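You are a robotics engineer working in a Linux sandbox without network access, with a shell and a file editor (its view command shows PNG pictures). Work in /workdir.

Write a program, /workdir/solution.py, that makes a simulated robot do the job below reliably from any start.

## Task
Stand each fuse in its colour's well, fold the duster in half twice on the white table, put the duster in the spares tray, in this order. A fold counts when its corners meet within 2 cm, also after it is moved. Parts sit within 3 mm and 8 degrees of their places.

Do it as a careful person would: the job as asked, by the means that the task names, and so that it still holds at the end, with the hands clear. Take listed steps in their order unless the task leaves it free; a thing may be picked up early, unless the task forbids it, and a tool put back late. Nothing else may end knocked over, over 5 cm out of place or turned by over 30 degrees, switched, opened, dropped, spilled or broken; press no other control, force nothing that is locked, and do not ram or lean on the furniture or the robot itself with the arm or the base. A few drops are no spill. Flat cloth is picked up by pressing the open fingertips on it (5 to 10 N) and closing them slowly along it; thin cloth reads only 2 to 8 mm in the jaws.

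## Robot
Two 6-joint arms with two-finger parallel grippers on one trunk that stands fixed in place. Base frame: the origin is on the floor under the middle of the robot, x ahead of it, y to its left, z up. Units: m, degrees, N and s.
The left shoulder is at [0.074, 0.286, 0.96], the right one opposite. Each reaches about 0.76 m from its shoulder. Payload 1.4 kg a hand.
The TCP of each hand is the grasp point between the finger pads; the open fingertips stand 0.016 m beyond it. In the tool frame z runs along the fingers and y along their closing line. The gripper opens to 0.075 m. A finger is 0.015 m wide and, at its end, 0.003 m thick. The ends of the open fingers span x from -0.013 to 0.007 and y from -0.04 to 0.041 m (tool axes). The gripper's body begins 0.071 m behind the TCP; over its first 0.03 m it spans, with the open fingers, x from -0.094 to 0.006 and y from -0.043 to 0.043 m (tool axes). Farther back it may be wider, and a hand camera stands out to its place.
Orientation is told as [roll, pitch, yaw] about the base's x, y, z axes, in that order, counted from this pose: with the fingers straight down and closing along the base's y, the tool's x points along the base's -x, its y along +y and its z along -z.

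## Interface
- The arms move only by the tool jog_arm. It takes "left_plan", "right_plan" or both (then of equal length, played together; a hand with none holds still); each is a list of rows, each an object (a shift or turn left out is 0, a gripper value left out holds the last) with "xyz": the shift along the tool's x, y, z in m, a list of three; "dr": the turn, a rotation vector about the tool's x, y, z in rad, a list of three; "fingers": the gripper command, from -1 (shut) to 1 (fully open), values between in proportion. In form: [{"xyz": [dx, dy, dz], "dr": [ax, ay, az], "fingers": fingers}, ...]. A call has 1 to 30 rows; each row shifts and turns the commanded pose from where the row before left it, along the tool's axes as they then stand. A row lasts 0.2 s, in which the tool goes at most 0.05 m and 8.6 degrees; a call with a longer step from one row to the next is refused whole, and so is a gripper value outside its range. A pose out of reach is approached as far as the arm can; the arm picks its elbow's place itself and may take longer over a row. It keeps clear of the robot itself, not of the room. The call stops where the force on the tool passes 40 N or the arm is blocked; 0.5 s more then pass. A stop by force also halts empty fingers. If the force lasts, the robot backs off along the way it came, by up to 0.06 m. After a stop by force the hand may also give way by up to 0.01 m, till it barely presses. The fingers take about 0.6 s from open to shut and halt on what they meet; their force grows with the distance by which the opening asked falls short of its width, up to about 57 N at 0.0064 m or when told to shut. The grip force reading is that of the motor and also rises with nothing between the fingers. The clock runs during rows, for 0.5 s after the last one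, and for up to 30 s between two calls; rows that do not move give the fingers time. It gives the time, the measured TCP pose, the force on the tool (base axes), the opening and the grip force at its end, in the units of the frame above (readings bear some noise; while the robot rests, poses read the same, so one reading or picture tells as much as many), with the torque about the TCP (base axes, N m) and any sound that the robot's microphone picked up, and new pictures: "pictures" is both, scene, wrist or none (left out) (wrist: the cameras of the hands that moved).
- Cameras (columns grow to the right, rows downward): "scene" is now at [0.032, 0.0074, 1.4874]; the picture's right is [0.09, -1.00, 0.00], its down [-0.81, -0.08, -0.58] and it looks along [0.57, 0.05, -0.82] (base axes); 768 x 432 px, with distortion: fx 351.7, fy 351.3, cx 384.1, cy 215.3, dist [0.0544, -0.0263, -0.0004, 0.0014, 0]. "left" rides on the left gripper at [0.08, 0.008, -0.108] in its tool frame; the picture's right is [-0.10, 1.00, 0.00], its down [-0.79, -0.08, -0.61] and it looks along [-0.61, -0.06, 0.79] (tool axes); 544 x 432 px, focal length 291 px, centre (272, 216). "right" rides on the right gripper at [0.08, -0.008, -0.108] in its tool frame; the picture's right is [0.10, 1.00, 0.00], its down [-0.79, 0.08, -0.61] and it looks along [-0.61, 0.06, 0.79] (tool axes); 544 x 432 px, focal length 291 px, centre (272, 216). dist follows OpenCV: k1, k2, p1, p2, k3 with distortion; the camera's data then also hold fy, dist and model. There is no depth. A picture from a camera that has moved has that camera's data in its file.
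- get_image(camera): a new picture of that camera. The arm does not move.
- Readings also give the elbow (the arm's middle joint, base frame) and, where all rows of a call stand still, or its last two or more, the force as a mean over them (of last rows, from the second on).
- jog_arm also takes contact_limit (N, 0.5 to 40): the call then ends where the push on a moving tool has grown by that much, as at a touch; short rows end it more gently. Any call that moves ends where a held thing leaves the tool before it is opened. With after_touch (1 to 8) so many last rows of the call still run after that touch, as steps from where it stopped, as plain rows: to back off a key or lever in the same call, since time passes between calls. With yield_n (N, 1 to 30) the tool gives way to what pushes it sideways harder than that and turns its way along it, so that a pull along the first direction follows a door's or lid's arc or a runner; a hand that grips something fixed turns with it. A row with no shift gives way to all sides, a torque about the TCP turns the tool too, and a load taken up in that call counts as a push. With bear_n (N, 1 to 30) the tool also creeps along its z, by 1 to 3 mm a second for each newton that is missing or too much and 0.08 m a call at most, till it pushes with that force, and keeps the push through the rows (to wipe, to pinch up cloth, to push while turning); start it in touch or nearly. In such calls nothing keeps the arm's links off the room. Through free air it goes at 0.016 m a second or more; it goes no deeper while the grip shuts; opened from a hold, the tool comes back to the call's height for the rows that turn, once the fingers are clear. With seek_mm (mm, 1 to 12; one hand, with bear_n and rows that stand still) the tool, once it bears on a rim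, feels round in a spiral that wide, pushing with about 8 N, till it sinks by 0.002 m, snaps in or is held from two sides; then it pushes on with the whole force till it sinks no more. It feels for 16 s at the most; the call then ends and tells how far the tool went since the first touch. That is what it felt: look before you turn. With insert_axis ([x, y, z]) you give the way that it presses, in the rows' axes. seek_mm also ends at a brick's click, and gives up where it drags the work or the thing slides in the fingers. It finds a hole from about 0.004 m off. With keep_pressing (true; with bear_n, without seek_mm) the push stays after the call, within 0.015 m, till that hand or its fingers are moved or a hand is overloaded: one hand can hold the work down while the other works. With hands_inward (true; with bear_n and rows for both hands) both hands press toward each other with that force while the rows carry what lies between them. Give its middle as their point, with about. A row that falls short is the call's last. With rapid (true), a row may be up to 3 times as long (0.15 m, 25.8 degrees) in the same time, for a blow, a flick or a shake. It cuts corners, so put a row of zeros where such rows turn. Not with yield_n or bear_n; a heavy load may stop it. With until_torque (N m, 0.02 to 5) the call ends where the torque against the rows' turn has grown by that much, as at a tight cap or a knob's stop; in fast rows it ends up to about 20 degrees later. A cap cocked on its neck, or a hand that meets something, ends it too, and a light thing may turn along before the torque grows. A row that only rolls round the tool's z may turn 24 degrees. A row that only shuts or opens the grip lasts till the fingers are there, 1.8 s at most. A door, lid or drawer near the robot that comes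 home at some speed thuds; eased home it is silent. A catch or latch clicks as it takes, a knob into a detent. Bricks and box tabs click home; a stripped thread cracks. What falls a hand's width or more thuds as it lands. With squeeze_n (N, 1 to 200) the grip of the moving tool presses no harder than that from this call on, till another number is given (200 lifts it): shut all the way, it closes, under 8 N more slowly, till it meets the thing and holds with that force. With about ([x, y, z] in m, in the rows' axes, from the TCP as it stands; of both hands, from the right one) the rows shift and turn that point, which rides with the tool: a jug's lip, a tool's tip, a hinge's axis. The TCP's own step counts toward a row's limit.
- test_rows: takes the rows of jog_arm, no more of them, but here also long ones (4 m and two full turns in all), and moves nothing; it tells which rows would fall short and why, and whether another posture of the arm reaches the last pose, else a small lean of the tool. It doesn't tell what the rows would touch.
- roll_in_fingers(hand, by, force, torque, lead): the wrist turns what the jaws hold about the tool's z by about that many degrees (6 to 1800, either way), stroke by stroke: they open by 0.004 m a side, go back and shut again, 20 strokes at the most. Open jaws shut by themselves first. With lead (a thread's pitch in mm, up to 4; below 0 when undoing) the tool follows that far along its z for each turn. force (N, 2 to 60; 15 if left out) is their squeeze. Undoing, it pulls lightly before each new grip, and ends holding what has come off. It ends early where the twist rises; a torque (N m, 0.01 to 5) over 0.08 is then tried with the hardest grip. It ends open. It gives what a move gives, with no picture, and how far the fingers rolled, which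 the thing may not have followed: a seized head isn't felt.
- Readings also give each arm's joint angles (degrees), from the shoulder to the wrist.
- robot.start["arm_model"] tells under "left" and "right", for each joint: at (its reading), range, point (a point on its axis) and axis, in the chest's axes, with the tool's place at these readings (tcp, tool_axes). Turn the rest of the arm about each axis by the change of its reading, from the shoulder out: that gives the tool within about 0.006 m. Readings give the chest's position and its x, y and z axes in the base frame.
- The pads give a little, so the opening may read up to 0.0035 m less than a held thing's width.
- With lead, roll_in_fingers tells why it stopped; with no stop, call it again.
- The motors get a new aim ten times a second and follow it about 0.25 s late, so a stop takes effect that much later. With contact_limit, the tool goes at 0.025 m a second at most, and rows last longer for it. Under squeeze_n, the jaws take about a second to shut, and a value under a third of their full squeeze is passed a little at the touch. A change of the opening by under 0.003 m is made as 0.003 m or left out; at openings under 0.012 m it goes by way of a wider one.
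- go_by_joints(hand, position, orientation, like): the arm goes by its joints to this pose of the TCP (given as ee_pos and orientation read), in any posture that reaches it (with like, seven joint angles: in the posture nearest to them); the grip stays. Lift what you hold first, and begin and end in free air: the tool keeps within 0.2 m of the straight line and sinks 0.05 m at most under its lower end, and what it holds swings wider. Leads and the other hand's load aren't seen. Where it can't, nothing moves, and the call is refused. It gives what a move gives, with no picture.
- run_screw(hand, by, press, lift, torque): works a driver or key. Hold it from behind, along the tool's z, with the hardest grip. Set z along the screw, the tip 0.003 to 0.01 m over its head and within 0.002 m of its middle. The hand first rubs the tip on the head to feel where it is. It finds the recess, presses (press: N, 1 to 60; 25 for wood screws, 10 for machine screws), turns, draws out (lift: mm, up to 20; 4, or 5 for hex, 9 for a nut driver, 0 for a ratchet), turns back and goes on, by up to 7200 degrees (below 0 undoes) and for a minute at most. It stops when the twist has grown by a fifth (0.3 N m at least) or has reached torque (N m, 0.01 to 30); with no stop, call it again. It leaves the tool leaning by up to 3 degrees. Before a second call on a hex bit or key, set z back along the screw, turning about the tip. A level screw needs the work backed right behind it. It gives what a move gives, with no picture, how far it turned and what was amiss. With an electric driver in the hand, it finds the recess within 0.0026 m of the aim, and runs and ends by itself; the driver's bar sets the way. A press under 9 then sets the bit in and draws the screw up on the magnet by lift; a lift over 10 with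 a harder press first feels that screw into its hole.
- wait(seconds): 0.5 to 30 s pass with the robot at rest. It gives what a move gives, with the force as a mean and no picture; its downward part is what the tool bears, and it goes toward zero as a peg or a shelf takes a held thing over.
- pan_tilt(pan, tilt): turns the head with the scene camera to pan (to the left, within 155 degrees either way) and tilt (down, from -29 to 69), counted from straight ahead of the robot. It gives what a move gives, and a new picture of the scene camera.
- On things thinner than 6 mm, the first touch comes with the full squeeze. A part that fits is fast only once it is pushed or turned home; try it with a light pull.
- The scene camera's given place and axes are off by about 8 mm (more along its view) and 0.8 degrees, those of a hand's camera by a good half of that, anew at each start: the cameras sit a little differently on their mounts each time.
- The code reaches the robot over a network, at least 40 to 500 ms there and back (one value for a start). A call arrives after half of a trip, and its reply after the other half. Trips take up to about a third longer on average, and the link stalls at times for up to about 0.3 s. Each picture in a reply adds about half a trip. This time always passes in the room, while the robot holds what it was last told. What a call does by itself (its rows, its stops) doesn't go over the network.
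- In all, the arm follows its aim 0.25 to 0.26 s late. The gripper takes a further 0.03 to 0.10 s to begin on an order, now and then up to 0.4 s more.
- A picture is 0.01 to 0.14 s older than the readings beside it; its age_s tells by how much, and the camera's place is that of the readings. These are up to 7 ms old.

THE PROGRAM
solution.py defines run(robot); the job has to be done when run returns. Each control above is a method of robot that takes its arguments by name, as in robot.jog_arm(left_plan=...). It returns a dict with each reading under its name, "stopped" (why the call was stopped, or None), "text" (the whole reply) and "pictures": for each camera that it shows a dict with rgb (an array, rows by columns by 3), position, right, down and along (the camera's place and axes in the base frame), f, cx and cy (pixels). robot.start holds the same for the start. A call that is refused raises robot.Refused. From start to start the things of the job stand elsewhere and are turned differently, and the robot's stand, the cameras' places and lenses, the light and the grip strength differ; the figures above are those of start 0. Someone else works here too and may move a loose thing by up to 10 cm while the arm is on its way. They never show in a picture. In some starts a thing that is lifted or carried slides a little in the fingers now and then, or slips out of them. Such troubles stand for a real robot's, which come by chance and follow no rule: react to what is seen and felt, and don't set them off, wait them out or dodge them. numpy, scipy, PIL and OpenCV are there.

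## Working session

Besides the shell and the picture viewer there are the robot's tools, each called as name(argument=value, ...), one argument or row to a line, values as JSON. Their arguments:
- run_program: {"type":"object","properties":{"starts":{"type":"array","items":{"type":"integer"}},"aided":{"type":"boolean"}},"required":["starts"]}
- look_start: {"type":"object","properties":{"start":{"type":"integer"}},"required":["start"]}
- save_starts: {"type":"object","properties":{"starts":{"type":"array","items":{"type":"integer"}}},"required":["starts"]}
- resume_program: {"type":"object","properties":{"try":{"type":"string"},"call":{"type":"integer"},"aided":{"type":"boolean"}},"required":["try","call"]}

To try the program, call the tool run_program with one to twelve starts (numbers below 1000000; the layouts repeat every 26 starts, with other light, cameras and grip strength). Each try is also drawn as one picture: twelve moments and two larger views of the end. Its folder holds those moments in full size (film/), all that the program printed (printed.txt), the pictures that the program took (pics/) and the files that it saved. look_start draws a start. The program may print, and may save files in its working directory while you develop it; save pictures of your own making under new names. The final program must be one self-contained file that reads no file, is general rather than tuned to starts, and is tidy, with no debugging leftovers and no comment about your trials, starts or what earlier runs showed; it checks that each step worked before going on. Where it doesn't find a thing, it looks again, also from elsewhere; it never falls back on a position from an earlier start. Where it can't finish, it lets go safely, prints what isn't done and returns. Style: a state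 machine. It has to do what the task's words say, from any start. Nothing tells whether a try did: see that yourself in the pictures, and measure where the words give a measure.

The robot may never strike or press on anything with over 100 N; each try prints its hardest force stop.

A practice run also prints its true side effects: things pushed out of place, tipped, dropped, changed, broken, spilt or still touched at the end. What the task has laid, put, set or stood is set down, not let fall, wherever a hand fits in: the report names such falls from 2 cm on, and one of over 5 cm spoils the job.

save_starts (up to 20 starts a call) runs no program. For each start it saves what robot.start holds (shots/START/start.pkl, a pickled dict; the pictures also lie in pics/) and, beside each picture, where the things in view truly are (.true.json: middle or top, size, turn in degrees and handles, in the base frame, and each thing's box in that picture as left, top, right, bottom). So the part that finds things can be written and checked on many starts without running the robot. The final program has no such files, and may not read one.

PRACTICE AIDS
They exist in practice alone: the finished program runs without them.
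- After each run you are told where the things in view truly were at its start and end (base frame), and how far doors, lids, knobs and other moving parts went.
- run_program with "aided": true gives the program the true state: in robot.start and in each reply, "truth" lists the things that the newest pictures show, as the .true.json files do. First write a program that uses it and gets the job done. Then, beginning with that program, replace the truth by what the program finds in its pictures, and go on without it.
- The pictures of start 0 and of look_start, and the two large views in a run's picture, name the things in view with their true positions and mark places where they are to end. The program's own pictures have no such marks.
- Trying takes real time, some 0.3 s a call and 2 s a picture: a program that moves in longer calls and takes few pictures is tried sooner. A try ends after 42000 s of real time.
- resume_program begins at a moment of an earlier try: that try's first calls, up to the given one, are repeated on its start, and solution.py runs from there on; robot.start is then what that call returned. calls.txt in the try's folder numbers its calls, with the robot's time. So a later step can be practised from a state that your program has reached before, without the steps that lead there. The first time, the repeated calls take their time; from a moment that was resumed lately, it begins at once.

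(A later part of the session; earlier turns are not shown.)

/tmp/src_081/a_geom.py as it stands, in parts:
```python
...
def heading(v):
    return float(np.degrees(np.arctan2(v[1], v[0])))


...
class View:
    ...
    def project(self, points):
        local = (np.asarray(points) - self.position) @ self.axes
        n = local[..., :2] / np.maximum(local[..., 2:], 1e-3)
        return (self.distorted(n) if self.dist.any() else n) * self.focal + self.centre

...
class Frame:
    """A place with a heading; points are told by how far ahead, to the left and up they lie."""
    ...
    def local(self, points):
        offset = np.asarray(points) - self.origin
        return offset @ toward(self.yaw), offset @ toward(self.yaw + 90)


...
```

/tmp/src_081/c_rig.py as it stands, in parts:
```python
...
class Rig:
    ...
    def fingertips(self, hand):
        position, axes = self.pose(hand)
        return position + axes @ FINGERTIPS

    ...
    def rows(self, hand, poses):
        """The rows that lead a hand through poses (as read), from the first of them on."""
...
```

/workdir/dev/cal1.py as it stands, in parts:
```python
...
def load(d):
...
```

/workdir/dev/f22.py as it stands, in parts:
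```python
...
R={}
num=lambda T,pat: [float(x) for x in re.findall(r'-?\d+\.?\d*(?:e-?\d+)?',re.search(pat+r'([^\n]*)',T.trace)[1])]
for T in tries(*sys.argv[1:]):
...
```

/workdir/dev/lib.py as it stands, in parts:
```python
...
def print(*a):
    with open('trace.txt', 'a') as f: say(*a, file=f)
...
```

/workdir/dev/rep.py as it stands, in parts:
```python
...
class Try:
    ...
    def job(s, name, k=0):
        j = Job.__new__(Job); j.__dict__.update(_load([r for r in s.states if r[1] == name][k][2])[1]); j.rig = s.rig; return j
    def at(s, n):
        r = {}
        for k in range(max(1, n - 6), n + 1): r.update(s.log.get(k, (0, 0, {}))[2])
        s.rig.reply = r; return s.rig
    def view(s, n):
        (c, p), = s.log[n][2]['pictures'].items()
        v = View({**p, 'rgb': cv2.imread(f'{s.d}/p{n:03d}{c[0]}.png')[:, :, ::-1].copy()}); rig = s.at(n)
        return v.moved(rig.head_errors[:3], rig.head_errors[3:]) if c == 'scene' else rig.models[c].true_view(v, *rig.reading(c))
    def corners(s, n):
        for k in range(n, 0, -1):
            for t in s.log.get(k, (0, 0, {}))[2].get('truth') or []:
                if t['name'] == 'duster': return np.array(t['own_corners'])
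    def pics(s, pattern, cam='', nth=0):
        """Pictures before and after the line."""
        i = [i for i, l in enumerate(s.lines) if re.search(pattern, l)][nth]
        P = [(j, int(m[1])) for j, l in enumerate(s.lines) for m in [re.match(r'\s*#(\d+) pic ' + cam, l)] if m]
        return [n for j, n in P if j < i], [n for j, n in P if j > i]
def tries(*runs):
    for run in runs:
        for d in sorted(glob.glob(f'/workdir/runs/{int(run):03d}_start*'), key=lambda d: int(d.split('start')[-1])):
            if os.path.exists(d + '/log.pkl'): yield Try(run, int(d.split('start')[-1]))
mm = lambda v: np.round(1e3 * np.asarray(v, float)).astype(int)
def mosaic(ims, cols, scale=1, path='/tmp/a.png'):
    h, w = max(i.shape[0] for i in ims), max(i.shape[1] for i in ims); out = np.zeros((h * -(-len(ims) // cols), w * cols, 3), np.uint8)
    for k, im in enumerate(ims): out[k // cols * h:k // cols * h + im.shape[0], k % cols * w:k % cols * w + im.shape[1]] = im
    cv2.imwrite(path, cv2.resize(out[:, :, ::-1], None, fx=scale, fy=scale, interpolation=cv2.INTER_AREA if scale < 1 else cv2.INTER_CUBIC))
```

View /tmp/a.png

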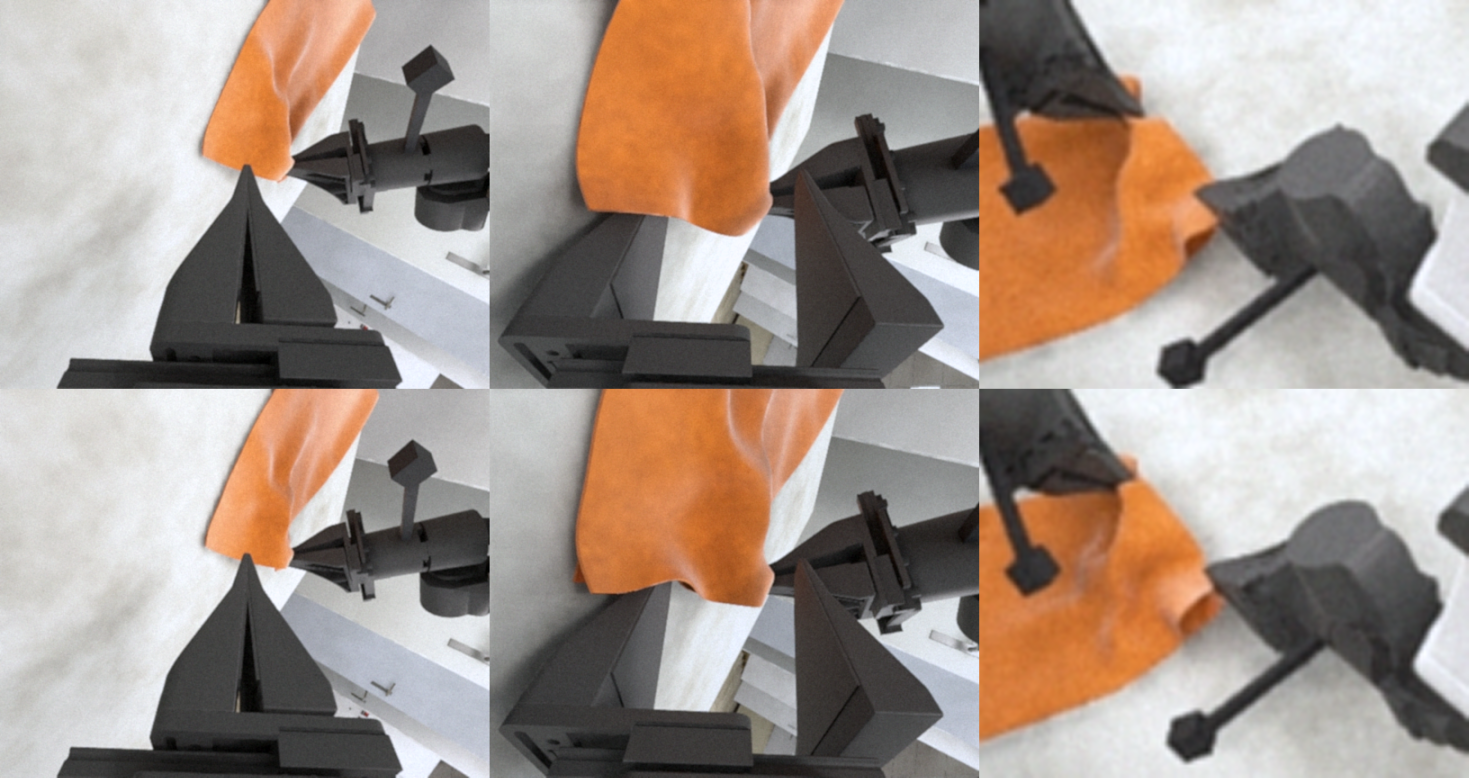

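```bash
cd /workdir && for s in 1202 1227; do echo == $s; grep -v "pic \|slid\|arrive\|pressed\|^ *#[0-9]* *$" runs/082_start$s/trace.txt | sed -n '/pinch_edge/,/place_strip/p' | grep -B1 "^[^T]" | grep -v "^--" | cut -c1-170 | sed 's/ 2-3.*//' | head -60; done
```

```text
== 1202
#51 t=107 pinch_edge
  corner left ([296.2 382.2 734.8], [-15 6 0], 0, 0.9648)
  corner right ([372.4 19.4 737], [-12 -5 0], 18, 0.3533)
TRUTH [[335 360 19] [388 32 11] [685 19 1] [667 384 4]] top 25 | 0-3 [-333 -12 15] 1-2 [-296 23 10]
   closed {left: (1.8, 0, [-10 7 -0]), right: (1.8, 0, [-3 -9 -1])}
#60 t=125 lift_edge
TRUTH [[344 342 169] [340 18 162] [621 15 1] [593 379 5]] top 169 | 0-3 [-250 -28 164] 1-2 [-281 13 161]
#62 t=128 lay_half
TRUTH [[580 352 133] [577 11 130] [336 35 1] [390 400 1]] top 133 | 0-3 [188 -55 132] 1-2 [240 -32 129]
taut 344 (1.4, 1.8)
#66 t=139 fold_back
laid [0.3702 0.2242 0.7428] -8.728 0.3657 0.004583
TRUTH [[490 361 88] [385 33 87] [329 36 1] [398 399 1]] top 88 | 0-3 [91 -41 87] 1-2 [56 -5 86]
  corner left ([385.1 417.6 741], [-24 13 0], 0, 0.46)
TRUTH [[489 361 88] [385 33 87] [329 36 1] [398 399 1]] top 88 | 0-3 [90 -41 87] 1-2 [56 -5 86]
  corner right ([325 44.1 740.1], [-6 1 0], 0, 0.6069)
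TRUTH [[425 379 43] [349 41 36] [329 36 1] [398 399 1]] top 43 | 0-3 [26 -21 42] 1-2 [20 4 35]
   aimed {left: [404.7 382.9 763.6], right: [343.5 49.8 765.3]} 
#74 t=150 check_crease
   crease left 0.1666
   crease scene 0.1725
#76 t=150 lay_half
TRUTH [[580 355 129] [572 7 122] [295 -8 1] [303 364 1]] top 129 | 0-3 [277 -19 128] 1-2 [277 5 121]
taut 347 (1.4, 1.8)
#80 t=163 fold_back
laid [0.3057 0.1845 0.7428] -1.174 0.3661 0.00654
TRUTH [[405 340 88] [344 -3 89] [274 -8 1] [321 362 1]] top 89 | 0-3 [83 -25 87] 1-2 [70 3 88]
  corner left ([306.5 376.4 741], [-14 7 0], 0, 0.6658)
  corner right ([271.3 -1.6 740.1], [-19 -2 0], 0, 0.6638)
TRUTH [[348 346 41] [293 -1 33] [271 -8 1] [321 361 1]] top 41 | 0-3 [26 -16 40] 1-2 [22 6 32]
   aimed {left: [329 347.2 763.1], right: [289.6 4.4 763.5]} 
#88 t=174 check_crease
   crease left 0.1708
   crease scene 0.1832
TRUTH [[297 352 6] [276 -13 11] [271 -8 1] [321 362 1]] top 19 | 0-3 [-24 -9 5] 1-2 [5 -5 10]
#92 t=178 survey_duster
survey [0.2783 -0.008 0.7428] -4.399 size 0.1922 0.3792 0.9991
#95 t=185 place_strip
== 1227
#49 t=115 pinch_edge
  corner left ([333.4 379.6 739.4], [-13 -1 0], 0, 0.7145)
  corner right ([359.2 9.6 740.7], [-14 -4 0], 3, 0.9132)
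TRUTH [[366 355 3] [383 24 10] [637 21 17] [671 369 4]] top 27 | 0-3 [-305 -3 -1] 1-2 [-254 12 -7]
   closed {left: (2.9, 0, [-10 7 -0]), right: (1.4, 0, [-4 -6 0])}
#58 t=133 lift_edge
TRUTH [[339 341 152] [344 21 158] [632 33 1] [582 388 5]] top 170 | 0-3 [-244 -38 147] 1-2 [-288 -2 157]
#60 t=137 lay_half
TRUTH [[578 364 111] [584 9 129] [340 40 1] [393 400 6]] top 129 | 0-3 [184 -42 105] 1-2 [243 -39 128]
taut 358 (2.8, 1.4)
#64 t=148 fold_back
TRUTH [[578 364 110] [583 9 128] [340 40 1] [393 400 6]] top 129 | 0-3 [184 -42 104] 1-2 [242 -39 127]
laid [0.3747 0.2265 0.743] -9.155 0.3677 0.004767
TRUTH [[489 371 67] [385 32 83] [331 39 1] [399 397 5]] top 85 | 0-3 [89 -29 62] 1-2 [54 -9 82]
  corner left ([389.4 414.3 742.3], [-26 7 0], 0, 0.4612)
  corner right ([321.9 44.5 742.1], [-12 -1 0], 0, 0.6216)
TRUTH [[420 385 26] [345 34 32] [331 39 1] [394 398 6]] top 44 | 0-3 [26 -14 20] 1-2 [14 -5 31]
   aimed {left: [407.6 387.4 766.2], right: [337 38.1 765.4]} 
#72 t=160 check_crease
   crease left 0.1779
   crease scene 0.1756
#74 t=160 lay_half
TRUTH [[578 364 108] [584 7 123] [324 40 1] [373 404 1]] top 126 | 0-3 [203 -47 107] 1-2 [259 -42 122]
taut 360 (2.8, 1.3)
#78 t=173 fold_back
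TRUTH [[578 364 108] [583 6 121] [324 40 1] [373 404 1]] top 126 | 0-3 [203 -47 107] 1-2 [258 -43 120]
laid [0.3537 0.2265 0.743] -7.829 0.3634 0.004607
TRUTH [[463 376 70] [368 30 75] [318 40 1] [376 403 1]] top 88 | 0-3 [86 -30 69] 1-2 [50 -12 74]
  corner left ([366.3 417.7 742.3], [-24 10 0], 0, 0.4919)
  corner right ([308.7 44.6 742.1], [-9 -0 0], 0, 0.6718)
TRUTH [[397 391 22] [332 37 31] [318 42 1] [373 405 1]] top 40 | 0-3 [23 -15 21] 1-2 [14 -5 30]
   aimed {left: [384.6 393.5 762.6], right: [323.7 39.8 764.6]} 
#86 t=185 check_crease
   crease left 0.1776
   crease scene 0.1743
#88 t=185 lay_half
TRUTH [[579 365 108] [580 7 118] [325 40 1] [374 406 1]] top 126 | 0-3 [203 -48 107] 1-2 [254 -42 117]
taut 360 (2.8, 1.3)
#92 t=198 fold_back
TRUTH [[579 365 108] [581 7 118] [325 40 1] [374 406 1]] top 126 | 0-3 [203 -48 107] 1-2 [255 -42 117]
laid [0.3544 0.228 0.743] -7.997 0.3666 0.004346
TRUTH [[463 374 70] [366 28 72] [319 39 1] [375 405 1]] top 89 | 0-3 [87 -34 69] 1-2 [47 -13 71]
  corner left ([366 418.3 742.3], [-25 9 0], 0, 0.4855)
  corner right ([310 44.3 742.1], [-8 -2 0], 0, 0.6717)
TRUTH [[400 389 26] [331 34 30] [319 41 1] [375 405 1]] top 45 | 0-3 [24 -17 25] 1-2 [12 -7 29]
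   aimed {left: [386.9 392.2 767.1], right: [323 36 763.4]} 
#100 t=210 check_crease
   crease left 0.1706
   crease scene 0.173
#102 t=210 lay_half
TRUTH [[578 366 111] [580 5 116] [328 33 1] [373 400 1]] top 129 | 0-3 [204 -41 110] 1-2 [251 -37 115]
taut 362 (2.8, 1.3)
#106 t=223 fold_back
laid [0.3559 0.2205 0.743] -7.009 0.3688 0.005162
TRUTH [[462 374 70] [374 24 82] [325 33 1] [373 400 1]] top 89 | 0-3 [88 -29 69] 1-2 [49 -11 81]
  corner left ([363 414 742.3], [-27 12 0], 0, 0.4882)
  corner right ([316 39.3 742.1], [-6 1 0], 0, 0.6387)
TRUTH [[396 390 25] [343 31 32] [324 37 1] [369 403 1]] top 44 | 0-3 [27 -14 24] 1-2 [19 -7 31]
   aimed {left: [383.8 392 765.7], right: [335.4 34.2 765.5]} 
#114 t=236 check_crease
```

```bash
cd /workdir && cat > /tmp/v.py <<'E'
exec(open('/workdir/dev/rep.py').read())
ims=[]
for s in (1202,1227):
    T=Try(82,s)
    a=T.pics('crease left','left',-1); ims+= [T.view(a[0][-1]).rgb, T.view(a[1][0]).rgb]
    s=T.pics('crease scene','scene',-1)[1][0]; v=T.view(s); c=v.project(T.corners(s).mean(0)+[.09,0,0]).astype(int)
    ims.append(cv2.resize(v.rgb[c[1]-86:c[1]+86,c[0]-109:c[0]+109],None,fx=2.5,fy=2.5,interpolation=cv2.INTER_CUBIC))
mosaic(ims,3,0.9)
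E
python /tmp/v.py; grep -v "pic \|slid\|arrive\|pressed\|^ *#[0-9]* *$" runs/082_start1227/trace.txt | sed -n '/#114/,$p' | grep -B1 "^[^T]" | grep -v "^--" | cut -c1-170 | sed 's/ 2-3.*spread//' | head -70
```

```text
#114 t=236 check_crease
   crease left 0.1765
   crease scene 0.1749
TRUTH [[367 395 6] [321 29 9] [324 37 1] [370 403 1]] top 24 | 0-3 [-3 -8 5] 1-2 [-3 -8 8] 377
#118 t=240 survey_duster
survey [0.3221 0.0348 0.743] -4.399 size 0.1937 0.3807 0.9865
#121 t=248 place_strip
  corner left ([358.3 410 744.3], [-22 -2 0], 0, 0.8751)
  corner right ([309.3 28.1 744.1], [-17 -6 0], 0, 0.7259)
TRUTH [[294 430 5] [396 80 9] [401 86 1] [308 447 1]] top 20 | 0-3 [-18 -13 4] 1-2 [-6 -5 8] 377
#132 t=273 raise_end
  corner left ([564.5 139.9 748.3], [6 13 0], 0, 0.9581)
  corner right ([386.1 83 746.1], [1 3 0], 0, 0.548)
TRUTH [[296 424 5] [405 75 9] [406 81 1] [309 442 1]] top 22 | 0-3 [-17 -14 4] 1-2 [-3 -6 8] 379
   closed {left: (6.2, 12, [-2 -12 0])}
TRUTH [[296 424 4] [411 80 10] [409 84 1] [309 442 1]] top 42 | 0-3 [-17 -14 3] 1-2 [1 -4 9] 376
#143 t=295 take_corners
TRUTH [[296 424 4] [412 80 10] [409 84 1] [309 442 1]] top 42 | 0-3 [-17 -14 3] 1-2 [2 -5 9] 376
  corner right ([402.5 81.9 746.1], [3 -8 0], 12, 0.7059)
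   end [0.4032 0.0793 0.7421] seen-true [-7 7 3] 0.01552
TRUTH [[296 425 4] [404 95 38] [404 97 35] [309 442 1]] top 42 | 0-3 [-17 -13 3] 1-2 [-1 -2 3] 362
   closed {right: (2.5, 0)}  rel tips [[-30 -17 16] [-29 -15 13]]
#160 t=315 fold_over
TRUTH [[401 123 5] [461 -129 170] [462 -132 166] [414 141 1]] top 170 | 0-3 [-17 -14 4] 1-2 [0 3 4] 323
   stack [0.4159 0.155 0.746] 6.521 (0.0465, -0.2801) rel tips [[-35 -2 20] [-34 -5 16]]
TRUTH [[402 117 5] [444 38 105] [446 35 105] [415 135 1]] top 105 | 0-3 [-17 -14 4] 1-2 [-1 3 0] 148
   near (-0.01325, -0.04) 
   left (0.045, -0.00182)
TRUTH [[402 117 5] [427 94 61] [430 92 61] [415 135 1]] top 61 | 0-3 [-17 -14 4] 1-2 [-2 3 0] 75
   edge (0.14, 0.01696)
TRUTH [[399 116 7] [427 107 53] [430 105 53] [413 136 1]] top 53 | 0-3 [-19 -16 6] 1-2 [-2 3 0] 63
   aimed {left: [559.4 123.6 772.1], right: [451.5 112.8 770.5]} 
   landed rel tips [[-25 1 22] [-23 -2 22]]
TRUTH [[400 116 7] [427 107 53] [430 105 53] [413 136 1]] top 56 | 0-3 [-18 -16 6] 1-2 [-2 3 0] 63
   released 
   alone rel tips [[-25 1 22] [-23 -2 22]]
TRUTH [[397 113 1] [408 126 13] [413 114 21] [412 135 1]] top 38 | 0-3 [-20 -17 0] 1-2 [-2 13 -8] 29
   released 
#179 t=348 survey_duster
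survey [0.4543 -0.0483 0.743] 18.05 size 0.2063 0.191 0.9884
   in tray ([53.2299 281.949], [308.587 522.097])
#182 t=357 place_square
TRUTH [[388 126 1] [401 137 13] [403 124 20] [406 144 1]] top 38 | 0-3 [-22 -13 0] 1-2 [1 13 -7] 28
#188 t=371 take_square
   by 60
TRUTH [[387 126 1] [401 137 12] [403 124 20] [406 144 1]] top 38 | 0-3 [-23 -12 0] 1-2 [1 13 -8] 28
  corner right [395.7 -34.7 748.1] [0 12 0] 0 0.7858
   by 60
TRUTH [[386 127 1] [399 138 12] [402 125 20] [405 145 1]] top 39 | 0-3 [-23 -12 0] 1-2 [0 13 -8] 28
   closed {right: (3.5, 0)}  rel tips [[-48 141 -6] [-49 128 2]]
TRUTH [[385 128 1] [399 139 12] [401 126 20] [405 145 1]] top 40 | 0-3 [-24 -11 0] 1-2 [1 13 -8] 27
#207 t=402 stow
   by 55
TRUTH [[422 -252 5] [445 -248 8] [443 -269 11] [443 -235 5]] top 67 | 0-3 [-25 -11 0] 1-2 [7 20 -3] 35
   last (0.1564, -0.03274) (0.1579, -0.06056) 0.6266
TRUTH [[426 -279 5] [448 -275 8] [446 -296 11] [447 -261 5]] top 54 | 0-3 [-25 -12 0] 1-2 [7 20 -3] 36
   aimed {right: [538.4 -403.8 767]} 
TRUTH [[426 -279 5] [449 -276 8] [448 -298 11] [447 -261 5]] top 41 | 0-3 [-25 -12 0] 1-2 [7 21 -3] 37
   released 
#216 t=421 survey_duster
survey [0.4411 -0.4715 0.743] 2.663 size 0.2087 0.2128 0.9593
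   in tray ([41.9283 251.071], [-107.632 104.194])
#218 t=425 finish
```

View /tmp/a.png

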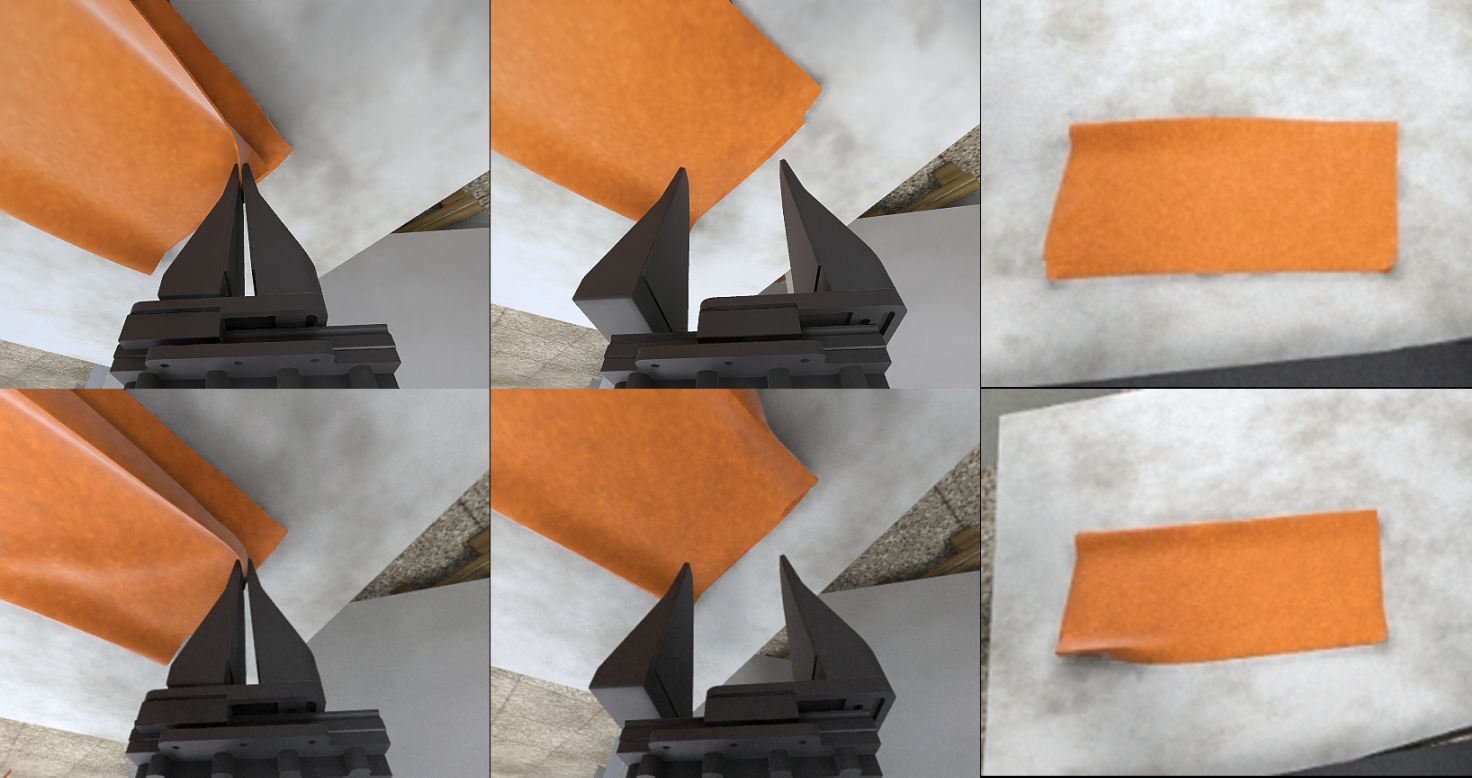

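```bash
cd /workdir && cat src/d_cloth_vision.py; sed -n '/def arc/,/return ways/p' src/f_cloth_job.py | head -8; cat > dev/f23.py <<'E'
exec(open('/workdir/dev/rep.py').read())
R={}
def num(T,pat,k=-1): return [float(x) for x in re.findall(r'-?\d+\.?\d*(?:e-?\d+)?',re.findall(pat+r'([^\n]*)',T.head)[k])]
for T in tries(*sys.argv[1:]):
  try:
    T.head=T.trace[:T.trace.index('raise_end')]
    n0=int(re.search(r'#(\d+) t=\d+ place_strip',T.trace)[1]); n1=int(re.search(r'#(\d+) t=\d+ raise_end',T.trace)[1])
    def off(c): 
        yaw=heading(c[3]-c[2])-90; return 1e3*np.array([*Frame(c[3],yaw).local(c[0]),*Frame(c[2],yaw).local(c[1])])
    t=num(T,'taut '); e=T.corners(max(T.log))
    R[T.run,T.start]=dict(zip(('d03','l03','d12','l12'),off(T.corners(n1))),first=off(T.corners(n0))[0],span=t[0],jaw=10*t[1],left=1e3*num(T,'crease left')[0],scene=1e3*num(T,'crease scene')[0],n=T.head.count('crease left'),box=1e3*num(T,r'survey \[.*size')[0],end=1e3*max(np.linalg.norm(a-b) for a in e for b in e))
  except Exception as e: print(T.start,repr(e))
K=list(next(iter(R.values()))); X=np.array([[r[k] for k in K] for r in R.values()]); pickle.dump((K,X,list(R)),open('/tmp/f23.pkl','wb'))
print('     ',*K)
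for i in np.argsort(X[:,0]): print(*list(R)[i],*[int(round(x)) for x in X[i]])
print(dict(zip(K,np.corrcoef(X.T)[0].round(2).tolist()))); print(X.mean(0).round(1),X.std(0).round(1))
E
python dev/f23.py 75 76 77 79 80 81 82
```

```text
# ------------------------------------------------------------------------------------ the duster

class Corner:
    """A square corner of the duster's outline: its tip, the way that it points, and how plain it is."""

    def __init__(self, tip, bearing, plainness=1.0):
        self.tip, self.bearing, self.plainness = np.asarray(tip, float), float(bearing), plainness

    def inside(self, depth):
        return self.tip - depth * toward(self.bearing)


class Outline:
    """The duster as one picture shows it, laid onto a level plane."""

    def __init__(self, view, middle, half=0.45, cell=0.0015):
        self.plan = Plan(middle, half, cell)
        self.rgb, self.seen = view.sample(self.plan.points), view.shows(self.plan.points, 2)
        red, _, blue = np.moveaxis(view.rgb.astype(np.float32), 2, 0)
        orange = ndimage.binary_dilation(colour_masks(view.rgb)['orange'] & (blue < 0.7 * red))
        warmth = view.sample(self.plan.points, (red - blue) * orange) * self.seen
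        plain = cv2.dilate(warmth, np.ones((7, 7), np.uint8))
        labels, _ = ndimage.label((warmth > 0.5 * plain) & (warmth > 25))
        sizes = np.bincount(labels.ravel(), warmth.ravel() ** 2, minlength=2)[1:]
        self.mask = ndimage.binary_fill_holes(labels == 1 + sizes.argmax())
        self.area = self.mask.sum() * cell ** 2
        rims = cv2.findContours(self.mask.astype(np.uint8), cv2.RETR_EXTERNAL, cv2.CHAIN_APPROX_NONE)[0]
        cells = rims[0][:, 0] if rims else np.zeros((0, 2), int)
        self.rim = self.plan.point(cells)
        self.edge = self.rim[ndimage.binary_erosion(self.seen, iterations=3)[cells[:, 1], cells[:, 0]]]

    def corners(self, side=0.03):
        """The places where two straight edges of this length meet squarely, the plainest first."""
        count, found = int(side / self.plan.cell), []
        if len(self.rim) < 6 * count:
            return found
        before, after = np.roll(self.rim, count, 0) - self.rim, np.roll(self.rim, -count, 0) - self.rim
        bend = np.arctan2(np.cross(before, after)[:, 2], (before * after).sum(1)) % (2 * np.pi)
        for index in np.nonzero((bend == ndimage.minimum_filter1d(bend, count, mode='wrap'))
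                                & (bend < 2.2))[0]:
            lines = []
            for way in (-1, 1):
                points = self.rim[(index + way * np.arange(3, count + 1)) % len(self.rim), :2]
                _, spread, axes = np.linalg.svd(points - points.mean(0), full_matrices=False)
                along = axes[0] * np.sign(axes[0] @ (points[-1] - points[0]))
                lines.append((points.mean(0), along, spread[1] / np.sqrt(len(points))))
            (first, one, rough), (second, other, rougher) = lines
            angle = np.degrees(np.arccos(np.clip(one @ other, -1, 1)))
            if abs(angle - 90) < 35:
                tip = first + one * np.linalg.solve(np.array([one, -other]).T, second - first)[0]
                tip = at_level(tip, self.rim[0, 2])
                misfit = np.array([(angle - 90) / 20, rough / 0.0012, rougher / 0.0012,
                                   gap(tip, self.rim[index]) / 0.006])
                found.append(Corner(tip, heading(-one - other), np.exp(-0.5 * misfit @ misfit)))
        return sorted(found, key=lambda corner: -corner.plainness)

    def plainest_pair(self):
        """The two plainest corners that may share an edge and that the hands get at, or None."""
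        pairs = [dict(zip(HANDS, sorted(pair, key=lambda corner: -corner.tip[1])))
                 for pair in itertools.combinations(self.corners(), 2)
                 if gap(pair[0].tip, pair[1].tip) < DUSTER_SIDE + 0.03]
        pairs = [pair for pair in pairs
                 if all(abs(heading(pair[hand].tip - ARM_BASE[hand])) < 62 for hand in HANDS)]
        return max(pairs, default=None, key=lambda pair: np.prod([c.plainness for c in pair.values()]))

    def square_corner(self, guess, play=0):
        """The corner near a guess and turned from it by no more than play (degrees), or None."""
        fits = [self.fitted(Corner(guess.tip, guess.bearing + by)) for by in range(-play, play + 1, 3)]
        return max(filter(None, fits), default=None,
                   key=lambda corner: corner.plainness - 0.005 * abs(corner.bearing - guess.bearing))

    def fitted(self, guess, reach=0.045):
        """The corner near a guess, as its two edges place it, even if its tip is bent; or None."""
        rim = self.edge[np.linalg.norm(flat(self.edge - guess.tip), axis=1) < reach]
        if len(rim) < 20:
            return None
        tip = rim[np.argmax(rim @ toward(guess.bearing))]
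        normals, scatters, lengths = (toward(guess.bearing + 45), toward(guess.bearing - 45)), [], []
        for _ in range(2):
            for normal, along in (normals, normals[::-1]):
                out, back = (self.edge - tip) @ normal, (tip - self.edge) @ along
                edge = out[(back > 0.008) & (back < 0.032) & (np.abs(out) < 0.014)]
                if len(edge) < 0.012 / self.plan.cell:
                    return None
                shift = np.median(edge)
                tip = tip + shift * normal
                scatters.append(np.median(np.abs(edge - shift)))
                lengths.append(np.exp(-((out - shift)[(back > 0) & (back < 0.07)] / 0.003) ** 2).sum())
        plainness = sum(lengths[2:]) * self.plan.cell / 0.14
        return Corner(tip, guess.bearing, plainness) if max(scatters[2:]) < 0.003 else None

    def farthest(self, bearing):
        return Corner(self.rim[np.argmax(self.rim @ toward(bearing))], bearing)

    def border(self, point, bearing):
        """Where the cloth ends, going from a point on it along a bearing; None if that isn't seen."""
        way = Frame(point, bearing)
        depth, left = way.local(self.edge)
        ahead = depth[(np.abs(left) < 0.015) & (depth > 0)]
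        return way.point(np.median(ahead), 0) if len(ahead) else None

    def across(self, point, bearing):
        """How long the cloth is along a bearing, through a point on it; None if that isn't seen."""
        ends = [self.border(point, bearing + by) for by in (0, 180)]
        return None if any(end is None for end in ends) else gap(*ends)

    def left_end(self, yaw):
        """The near left corner of a strip that is turned near to a yaw, as its edges place it."""
        tip = Frame(self.farthest(yaw + 135).tip, yaw)
        points = [self.border(tip.point(depth, left), yaw + by) for depth, left, by in (
            (0.045, -0.04, 90), (0.15, -0.04, 90), (0.04, -0.11, 180), (0.04, -0.03, 180))]
        if any(point is None for point in points):
            return tip
        yaw = (heading(points[1] - points[0]) + heading(points[3] - points[2]) - 90) / 2
        end = Frame((points[0] + points[1]) / 2, yaw)
        return Frame(end.point(end.local(points[3])[0], 0), yaw)

    def box(self, yaw):
        """The rectangle that fits, turned near to a yaw: its near right corner, depth and width."""
        yaw += wrapped(cv2.minAreaRect(self.rim[:, :2].astype(np.float32))[2] - yaw, 90)
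        middle = Frame(self.plan.points[self.mask].mean(0), yaw)
        local = middle.local(self.rim)
        (near, far), (right, left) = [
            [np.median(out[(way * out > 0) & (np.abs(along) <= 0.7 * np.abs(along).max())])
             for way in (-1, 1)] for out, along in (local, local[::-1])]
        return Frame(middle.point(near, right), yaw), far - near, left - right


def jaws(point, axes, opening, rise):
    """The point between the fingertips, and their axes, where the lower one is over a point."""
    return point + axes[:, 1] * (opening + 0.0046) / 2 + rise * UP, axes


class Pinch:
    """A way of taking flat cloth: one fingertip pins it down while the outer one sweeps in to it.

    outer is 1 for the finger on the hand's left, -1 for the other, and 0 if both are to sweep."""
    OPENING, FORCE = 0.052, 7

    def __init__(self, hand, pin, yaw, outer, layers=1):
        self.thickness = layers * PRESSED_LAYER
        self.pin, self.yaw, self.outer = pin + self.thickness * UP, yaw, outer
        for self.lean in range(0, 51, 2):
            spots = self.spot(self.OPENING), self.spot(self.OPENING, 0.025), self.spot(0.02)
            if all(reachable(hand, *tips_at(*spot), elbow=30) for spot in spots):
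                break

    def spot(self, opening, rise=0.0):
        """The point between the fingertips, and axes tilted to keep the outer one on the table."""
        span = opening + 0.0046
        tilt = min(np.degrees((self.thickness + 0.00125) / span) - 1, 11)
        axes = stance(self.yaw, self.lean, self.outer * tilt)
        return self.pin + self.outer * axes[:, 1] * span / 2 + rise * UP, axes


    def arc(self, corners, yaw, *stages):
        """The hands' spots on their way round the first crease to the free corners.

        Each stage tells how far round (degrees), and how much slack the cloth has there. The left
        hand has gathered more cloth, and so keeps nearer to the crease."""
        ways, inward = {}, (DUSTER_SIDE - self.span) / 2 + 0.004
        gathered = sum(self.refolds) + 0.4 * max(0, 0.35 - self.span)
        for hand, corner in corners.items():
1231 ValueError('substring not found')
      d03 l03 d12 l12 first span jaw left scene n box end
75 872 -24 -8 3 0 -23 338 16 182 180 1 192 29
82 1202 -23 -13 4 -4 -22 347 14 171 183 2 192 377
80 1098 -22 16 6 3 -9 347 17 178 185 1 184 8
82 1227 -18 -13 -6 -5 -2 362 28 176 175 4 194 37
80 1080 -11 3 6 2 -10 351 17 189 191 1 192 17
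82 1197 -6 5 5 7 -5 337 16 158 191 1 190 11
81 1159 -5 4 4 6 -6 344 17 183 186 1 190 6
75 864 -5 2 6 2 -3 344 16 176 185 1 187 18
77 937 -5 6 2 10 -7 333 17 180 190 1 189 34
80 1071 -5 2 2 6 -5 345 20 178 188 1 187 31
77 948 -4 3 9 2 -3 349 18 174 185 1 187 11
77 954 -4 4 3 5 -4 345 15 180 188 2 187 9
76 929 -4 0 8 2 -2 344 17 178 191 1 191 28
76 896 -4 0 -16 5 7 334 18 165 169 1 181 24
76 888 -4 4 5 6 -4 339 16 178 187 1 188 30
80 1130 -4 1 3 5 -2 340 17 178 186 1 185 9
81 1166 -4 1 4 6 -2 347 16 178 188 3 188 6
82 1233 -4 5 8 5 -3 331 17 177 182 1 184 15
82 1210 -4 2 5 5 -3 342 19 176 186 1 186 13
82 1240 -4 8 12 1 -2 347 18 174 185 1 186 11
77 940 -3 3 2 3 -4 349 19 182 184 3 184 9
75 862 -3 3 8 5 -3 338 18 179 187 1 187 10
75 877 -3 3 4 5 2 343 17 177 184 1 187 20
81 1191 -3 0 5 4 -2 351 16 195 186 4 185 14
76 913 -3 1 4 8 -1 334 17 179 192 2 192 41
77 970 -3 2 3 2 -2 342 17 178 190 2 191 17
77 965 -3 2 7 6 -3 336 19 179 188 1 188 11
81 1150 -2 3 2 3 -3 349 17 148 188 2 188 8
77 976 -2 3 5 5 -2 340 17 178 183 2 186 16
77 967 -2 3 6 3 -2 350 17 177 188 2 188 8
76 893 -2 3 9 1 -2 348 17 175 183 1 187 12
75 861 -2 3 4 5 -2 344 17 177 188 1 190 9
76 902 -2 4 0 8 -3 364 17 172 190 1 190 14
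80 1067 -2 4 7 2 -1 344 19 176 187 1 188 8
76 918 -2 4 5 5 -1 336 16 180 188 3 189 35
75 863 -2 1 1 6 -1 345 18 178 190 2 190 7
80 1075 -2 2 4 7 -1 335 17 181 189 3 189 10
80 1137 -2 2 2 6 -2 347 20 179 191 1 191 12
80 1122 -1 2 7 2 -1 345 16 182 190 3 189 25
82 1200 -1 3 9 5 -1 342 17 181 187 1 187 15
80 1110 -1 -1 13 3 0 344 18 181 189 2 188 10
75 867 -1 3 4 7 0 341 17 177 190 1 189 27
77 981 -1 0 8 6 2 345 19 181 192 1 190 17
82 1207 -1 1 4 5 -1 339 17 181 188 3 186 18
76 921 -1 1 5 8 0 338 16 182 188 3 187 25
77 945 0 2 3 6 1 336 18 183 186 1 186 17
75 869 2 -1 2 8 8 337 19 177 181 1 182 10
81 1061 2 -1 6 5 2 341 20 181 186 1 186 9
80 1095 3 7 -3 13 20 337 18 181 186 1 187 12
76 890 3 -3 4 2 9 355 16 172 184 1 184 19
77 942 4 8 -3 10 11 347 18 174 184 1 186 15
76 885 4 3 2 8 3 337 15 188 185 4 185 22
81 1151 4 0 2 10 8 342 18 177 184 1 184 22
80 1103 4 -3 3 4 9 341 19 179 188 1 187 10
81 1167 5 5 0 16 19 338 15 173 188 1 187 17
81 1170 5 2 0 8 9 344 16 173 185 1 185 11
75 876 5 9 -2 7 8 349 16 173 183 1 186 12
75 866 5 3 1 8 16 338 19 174 183 1 184 5
82 1234 5 8 1 6 7 346 16 176 181 1 184 14
81 1063 5 4 -4 15 10 335 18 120 189 1 187 11
76 915 5 5 5 7 10 333 19 176 184 1 185 40
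75 870 6 7 2 5 15 347 16 177 181 1 184 11
81 1161 6 5 1 8 11 340 16 170 182 1 183 10
76 924 8 9 -2 11 18 346 16 173 182 1 185 7
81 1146 8 -1 0 7 19 337 18 177 183 1 184 18
82 1230 8 7 2 6 23 349 17 175 185 1 187 19
75 859 10 8 2 7 11 338 18 175 180 1 183 9
81 1144 12 5 1 11 11 341 18 174 186 1 186 12
82 1225 15 -16 3 6 15 333 18 125 186 1 186 11
80 1126 18 -2 -1 5 23 345 18 178 184 1 186 5
77 973 24 2 0 12 25 333 23 184 186 2 186 40
{'d03': 1.0, 'l03': 0.15, 'd12': -0.22, 'l12': 0.62, 'first': 0.88, 'span': -0.27, 'jaw': 0.09, 'left': -0.2, 'scene': 0.01, 'n': -0.17, 'box': -0.49, 'end': -0.36}
[ -0.5   2.2   3.1   5.7   2.4 342.5  17.5 175.6 185.8   1.5 187.1  21.3] [ 7.8  4.7  4.2  3.5  9.3  6.4  1.9 10.9  3.8  0.8  2.5 43.5]
```

```bash
cd /workdir && cat > dev/f24.py <<'E'
exec(open('/workdir/dev/rep.py').read())
K,X,S=pickle.load(open('/tmp/f23.pkl','rb')); rows=[]
for (run,s),x in zip(S,X):
  try:
    T=Try(run,s); k=sum(r[1]=='lift_edge' for r in T.states[:[r[1] for r in T.states].index('place_strip')])-1
    call=lambda name,k: int([r for r in T.states if r[1]==name][k][0])
    j=T.job('lift_edge',k); p=j.pinches['left']; c0=T.corners(call('pinch_edge',k)); c1=T.corners(call('lift_edge',k))
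    yaw=p.yaw-45; F=Frame(c0[0],yaw); rig=T.at(call('lift_edge',k)); tip=rig.fingertips('left')
    a=[*F.local(p.pin),c0[0][2]-.74,*F.local(tip),*Frame(tip,yaw).local(c1[0]),c1[0][2]-.74]
    n=call('place_strip',0); n=max(int(r[0]) for r in T.states if r[1]=='check_crease' and int(r[0])<n); rig=T.at(n); c=T.corners(n+1); tip=rig.fingertips('left'); yaw=heading(c[3]-c[2])-90
    a+=[*Frame(tip,yaw).local(c[0]),c[0][2]-tip[2],*Frame(c[3],yaw).local(tip)]
    rows.append([run,s,*x[[0,1,4,5,7]].round().astype(int),*mm(a)])
  except Exception as e: print(s,repr(e))
print('run start d03 l03 first span left | pin(d,l) cz | tip(d,l) | corner-tip closed(3) | corner-tip at end(3) | tip-c3')
rows.sort(key=lambda r:r[2])
for r in rows[:22]+rows[-18:]: print(*r[:7],'|',*r[7:10],'|',*r[10:12],'|',*r[12:15],'|',*r[15:18],'|',*r[18:])
E
python dev/f24.py
```

```text
run start d03 l03 first span left | pin(d,l) cz | tip(d,l) | corner-tip closed(3) | corner-tip at end(3) | tip-c3
75 872 -24 -8 -23 338 182 | 16 -25 2 | 6 -19 | 23 4 19 | 26 4 21 | 0 -15
82 1202 -23 -13 -22 347 171 | 24 -21 2 | 15 -14 | 16 2 19 | 19 1 18 | 10 -13
80 1098 -22 16 -9 347 178 | 17 -23 2 | 6 -18 | 24 5 17 | 26 5 15 | 1 -5
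82 1227 -18 -13 -2 362 176 | 21 -24 1 | 12 -17 | 10 0 3 | 12 0 -1 | 16 -9
80 1080 -11 3 -10 351 189 | 13 -26 2 | 7 -20 | 25 3 18 | 26 3 20 | 1 -9
82 1197 -6 5 -5 337 158 | 41 -32 2 | 29 -27 | 2 14 17 | 4 13 16 | 33 -16
75 864 -5 2 -3 344 176 | 16 -21 2 | 7 -15 | 23 2 18 | 25 3 19 | 7 -9
77 937 -5 6 -7 333 180 | 33 -33 2 | 22 -26 | 7 13 18 | 8 11 21 | 24 -20
80 1071 -5 2 -5 345 178 | 26 -26 2 | 15 -19 | 15 5 19 | 17 5 19 | 18 -7
81 1159 -5 4 -6 344 183 | 26 -24 2 | 15 -19 | 17 7 18 | 21 7 17 | 13 -10
76 888 -4 4 -4 339 178 | 40 -33 2 | 30 -28 | 3 14 18 | 5 13 16 | 30 -17
76 896 -4 0 7 334 165 | 16 -32 2 | 5 -27 | 25 12 18 | 28 9 21 | 10 -26
76 929 -4 0 -2 344 178 | 46 -31 2 | 35 -23 | -6 6 16 | -3 2 15 | 38 -13
77 948 -4 3 -3 349 174 | 17 -27 2 | 6 -20 | 20 -3 2 | 20 0 4 | 6 -12
77 954 -4 4 -4 345 180 | 9 -32 2 | -2 -28 | 34 15 19 | 34 13 23 | 6 -17
80 1130 -4 1 -2 340 178 | 13 -34 2 | 2 -29 | 30 15 18 | 32 13 16 | 5 -18
81 1166 -4 1 -2 347 178 | 21 -29 3 | 10 -23 | 16 0 2 | 17 0 4 | 23 -15
82 1210 -4 2 -3 342 176 | 19 -21 2 | 8 -14 | 22 4 18 | 24 5 20 | 12 -7
82 1233 -4 5 -3 331 177 | 32 -44 2 | 22 -40 | 12 26 19 | 13 23 21 | 28 -31
82 1240 -4 8 -2 347 174 | 16 -30 2 | 3 -25 | 26 12 17 | 27 11 18 | 6 -10
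75 862 -3 3 -3 338 179 | 42 -33 2 | 31 -27 | 0 13 15 | 1 11 13 | 33 -18
75 877 -3 3 2 343 177 | 46 -29 1 | 35 -22 | -9 5 27 | -3 -1 24 | 35 -15
81 1151 4 0 8 342 177 | 28 -38 3 | 19 -34 | 9 7 2 | 8 8 7 | 29 -23
75 866 5 3 16 338 174 | 37 -30 3 | 29 -23 | -2 -2 2 | 0 -2 2 | 34 -13
75 876 5 9 8 349 173 | 18 -29 2 | 8 -23 | 25 11 18 | 27 9 22 | 9 -13
76 915 5 5 10 333 176 | 16 -31 2 | 7 -28 | 25 9 19 | 26 6 24 | 18 -16
81 1063 5 4 10 335 120 | 40 -41 2 | 29 -36 | 4 22 18 | 6 22 25 | 33 -31
81 1167 5 5 19 338 173 | 39 -40 2 | 28 -36 | 4 20 19 | 4 20 27 | 37 -27
81 1170 5 2 9 344 173 | 24 -27 1 | 12 -22 | 18 6 19 | 20 5 23 | 22 -14
82 1234 5 8 7 346 176 | 20 -30 2 | 12 -25 | 21 9 19 | 24 8 21 | 17 -14
75 870 6 7 15 347 177 | 24 -30 3 | 15 -24 | 18 8 19 | 21 9 17 | 22 -17
81 1161 6 5 11 340 170 | 39 -40 2 | 29 -33 | 1 20 19 | 2 19 20 | 32 -27
76 924 8 9 18 346 173 | 19 -25 3 | 9 -19 | 23 5 18 | 25 3 26 | 18 -13
81 1146 8 -1 19 337 177 | 17 -29 4 | 9 -22 | 18 -3 2 | 20 1 4 | 18 -22
82 1230 8 7 23 349 175 | 37 -32 3 | 28 -24 | -2 -1 2 | 0 -2 2 | 37 -11
75 859 10 8 11 338 175 | 40 -33 1 | 29 -26 | 1 12 18 | 5 9 19 | 39 -19
81 1144 12 5 11 341 174 | 20 -29 1 | 9 -23 | 23 8 18 | 24 9 21 | 11 -10
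82 1225 15 -16 15 333 125 | 41 -37 1 | 30 -32 | -9 7 27 | -7 3 26 | 36 -19
80 1126 18 -2 23 345 178 | 32 -31 3 | 24 -26 | 4 1 2 | 4 1 5 | 33 -18
77 973 24 2 25 333 184 | 12 -40 1 | 1 -33 | 11 18 3 | 9 20 7 | 47 -28
```

```bash
cd /workdir && cat > dev/f25.py <<'E'
exec(open('/workdir/dev/rep.py').read())
K,X,S=pickle.load(open('/tmp/f23.pkl','rb')); rows=[]
for (run,s),x in zip(S,X):
    T=Try(run,s); names=[r[1] for r in T.states]; stop=names.index('place_strip')
    head=T.trace[:T.trace.index('place_strip')]
    L=[float(v) for v in re.findall(r'crease left ([\d.]+)',head)]; W=[float(v) for v in re.findall(r'crease scene ([\d.]+)',head)]
    for k,i in enumerate(i for i in range(stop) if names[i]=='check_crease'):
        n=int(T.states[i][0]); c=T.corners(n+1); yaw=heading(c[3]-c[2])-90; j=T.job('check_crease',k)
        lay=T.corners(int(T.states[i-1][0])+1)
        res='ok' if names[i+1]!='lay_half' else 'over' if .176<W[k]<L[k]+.0015 else 'narrow' if W[k]<=.176 else 'wide'
        rows.append(dict(s=s,k=k,d=1e3*Frame(c[3],yaw).local(c[0])[0],l=1e3*Frame(c[3],yaw).local(c[0])[1],z=1e3*(c[0][2]-.74),dr=1e3*Frame(c[2],yaw).local(c[1])[0],span=1e3*j.span,add=1e3*sum(j.refolds),L=1e3*L[k],W=1e3*W[k],res=res,out=x[0] if res=='ok' else np.nan,first=x[4] if res=='ok' else np.nan,drag=1e3*Frame(lay[3],yaw).local(c[3])[0]))
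pickle.dump(rows,open('/tmp/f25.pkl','wb'))
import collections
for lo,hi in ((0,28),(28,31),(31,34),(34,37),(37,40),(40,43),(43,46),(46,80)):
    r=[q for q in rows if lo<=q['d']<hi]; print(lo,hi,len(r),dict(collections.Counter(q['res'] for q in r)),[int(q['out']) for q in r if q['res']=='ok'])
r=[q for q in rows if q['add']==0 and q['z']>35]; A=np.array([[q[k] for k in ('d','span','l','z','drag','dr')] for q in r]); print(len(r),A.mean(0).round(1),A.std(0).round(1),np.corrcoef(A.T)[0].round(2),np.polyfit(A[:,1],A[:,0],1))
for lo,hi in ((0,14),(14,18),(18,22),(22,26),(26,60)):
    r=[q for q in rows if lo<=q['dr']<hi]; print('right',lo,hi,len(r),dict(collections.Counter(q['res'] for q in r)))
E
python dev/f25.py
```

```text
0 28 8 {'ok': 4, 'over': 1, 'narrow': 3} [-23, -4, -10, -21]
28 31 12 {'over': 6, 'ok': 5, 'narrow': 1} [2, 1, -23, 15, -17]
31 34 15 {'ok': 10, 'over': 5} [-2, -1, -4, -3, -2, -4, 3, -2, -1, -3]
34 37 26 {'ok': 19, 'over': 7} [-3, 4, -1, 4, -4, -2, -4, 0, -2, -2, -2, -4, -3, 11, 4, -5, 6, -3, 8]
37 40 13 {'ok': 11, 'narrow': 1, 'over': 1} [1, -4, -2, 0, 17, -1, 5, 8, -2, -3, -6]
40 43 13 {'over': 3, 'ok': 10} [3, -2, 7, -4, -1, -1, 4, 4, -3, 4]
43 46 8 {'ok': 5, 'over': 3} [10, 5, 5, -2, -3]
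46 80 9 {'wide': 2, 'ok': 7} [3, 0, 24, -1, 4, -3, 0]
63 [ 36.1 342.2  -7.7  41.9  10.9  22.3] [ 7.4  6.   4.8  2.4 10.1  5.6] [ 1.   -0.1   0.22 -0.01 -0.72  0.72] [-0.1193 76.9657]
right 0 14 1 {'narrow': 1}
right 14 18 15 {'ok': 11, 'narrow': 3, 'over': 1}
right 18 22 40 {'ok': 27, 'over': 12, 'narrow': 1}
right 22 26 27 {'ok': 18, 'over': 9}
right 26 60 21 {'ok': 15, 'wide': 2, 'over': 4}
```

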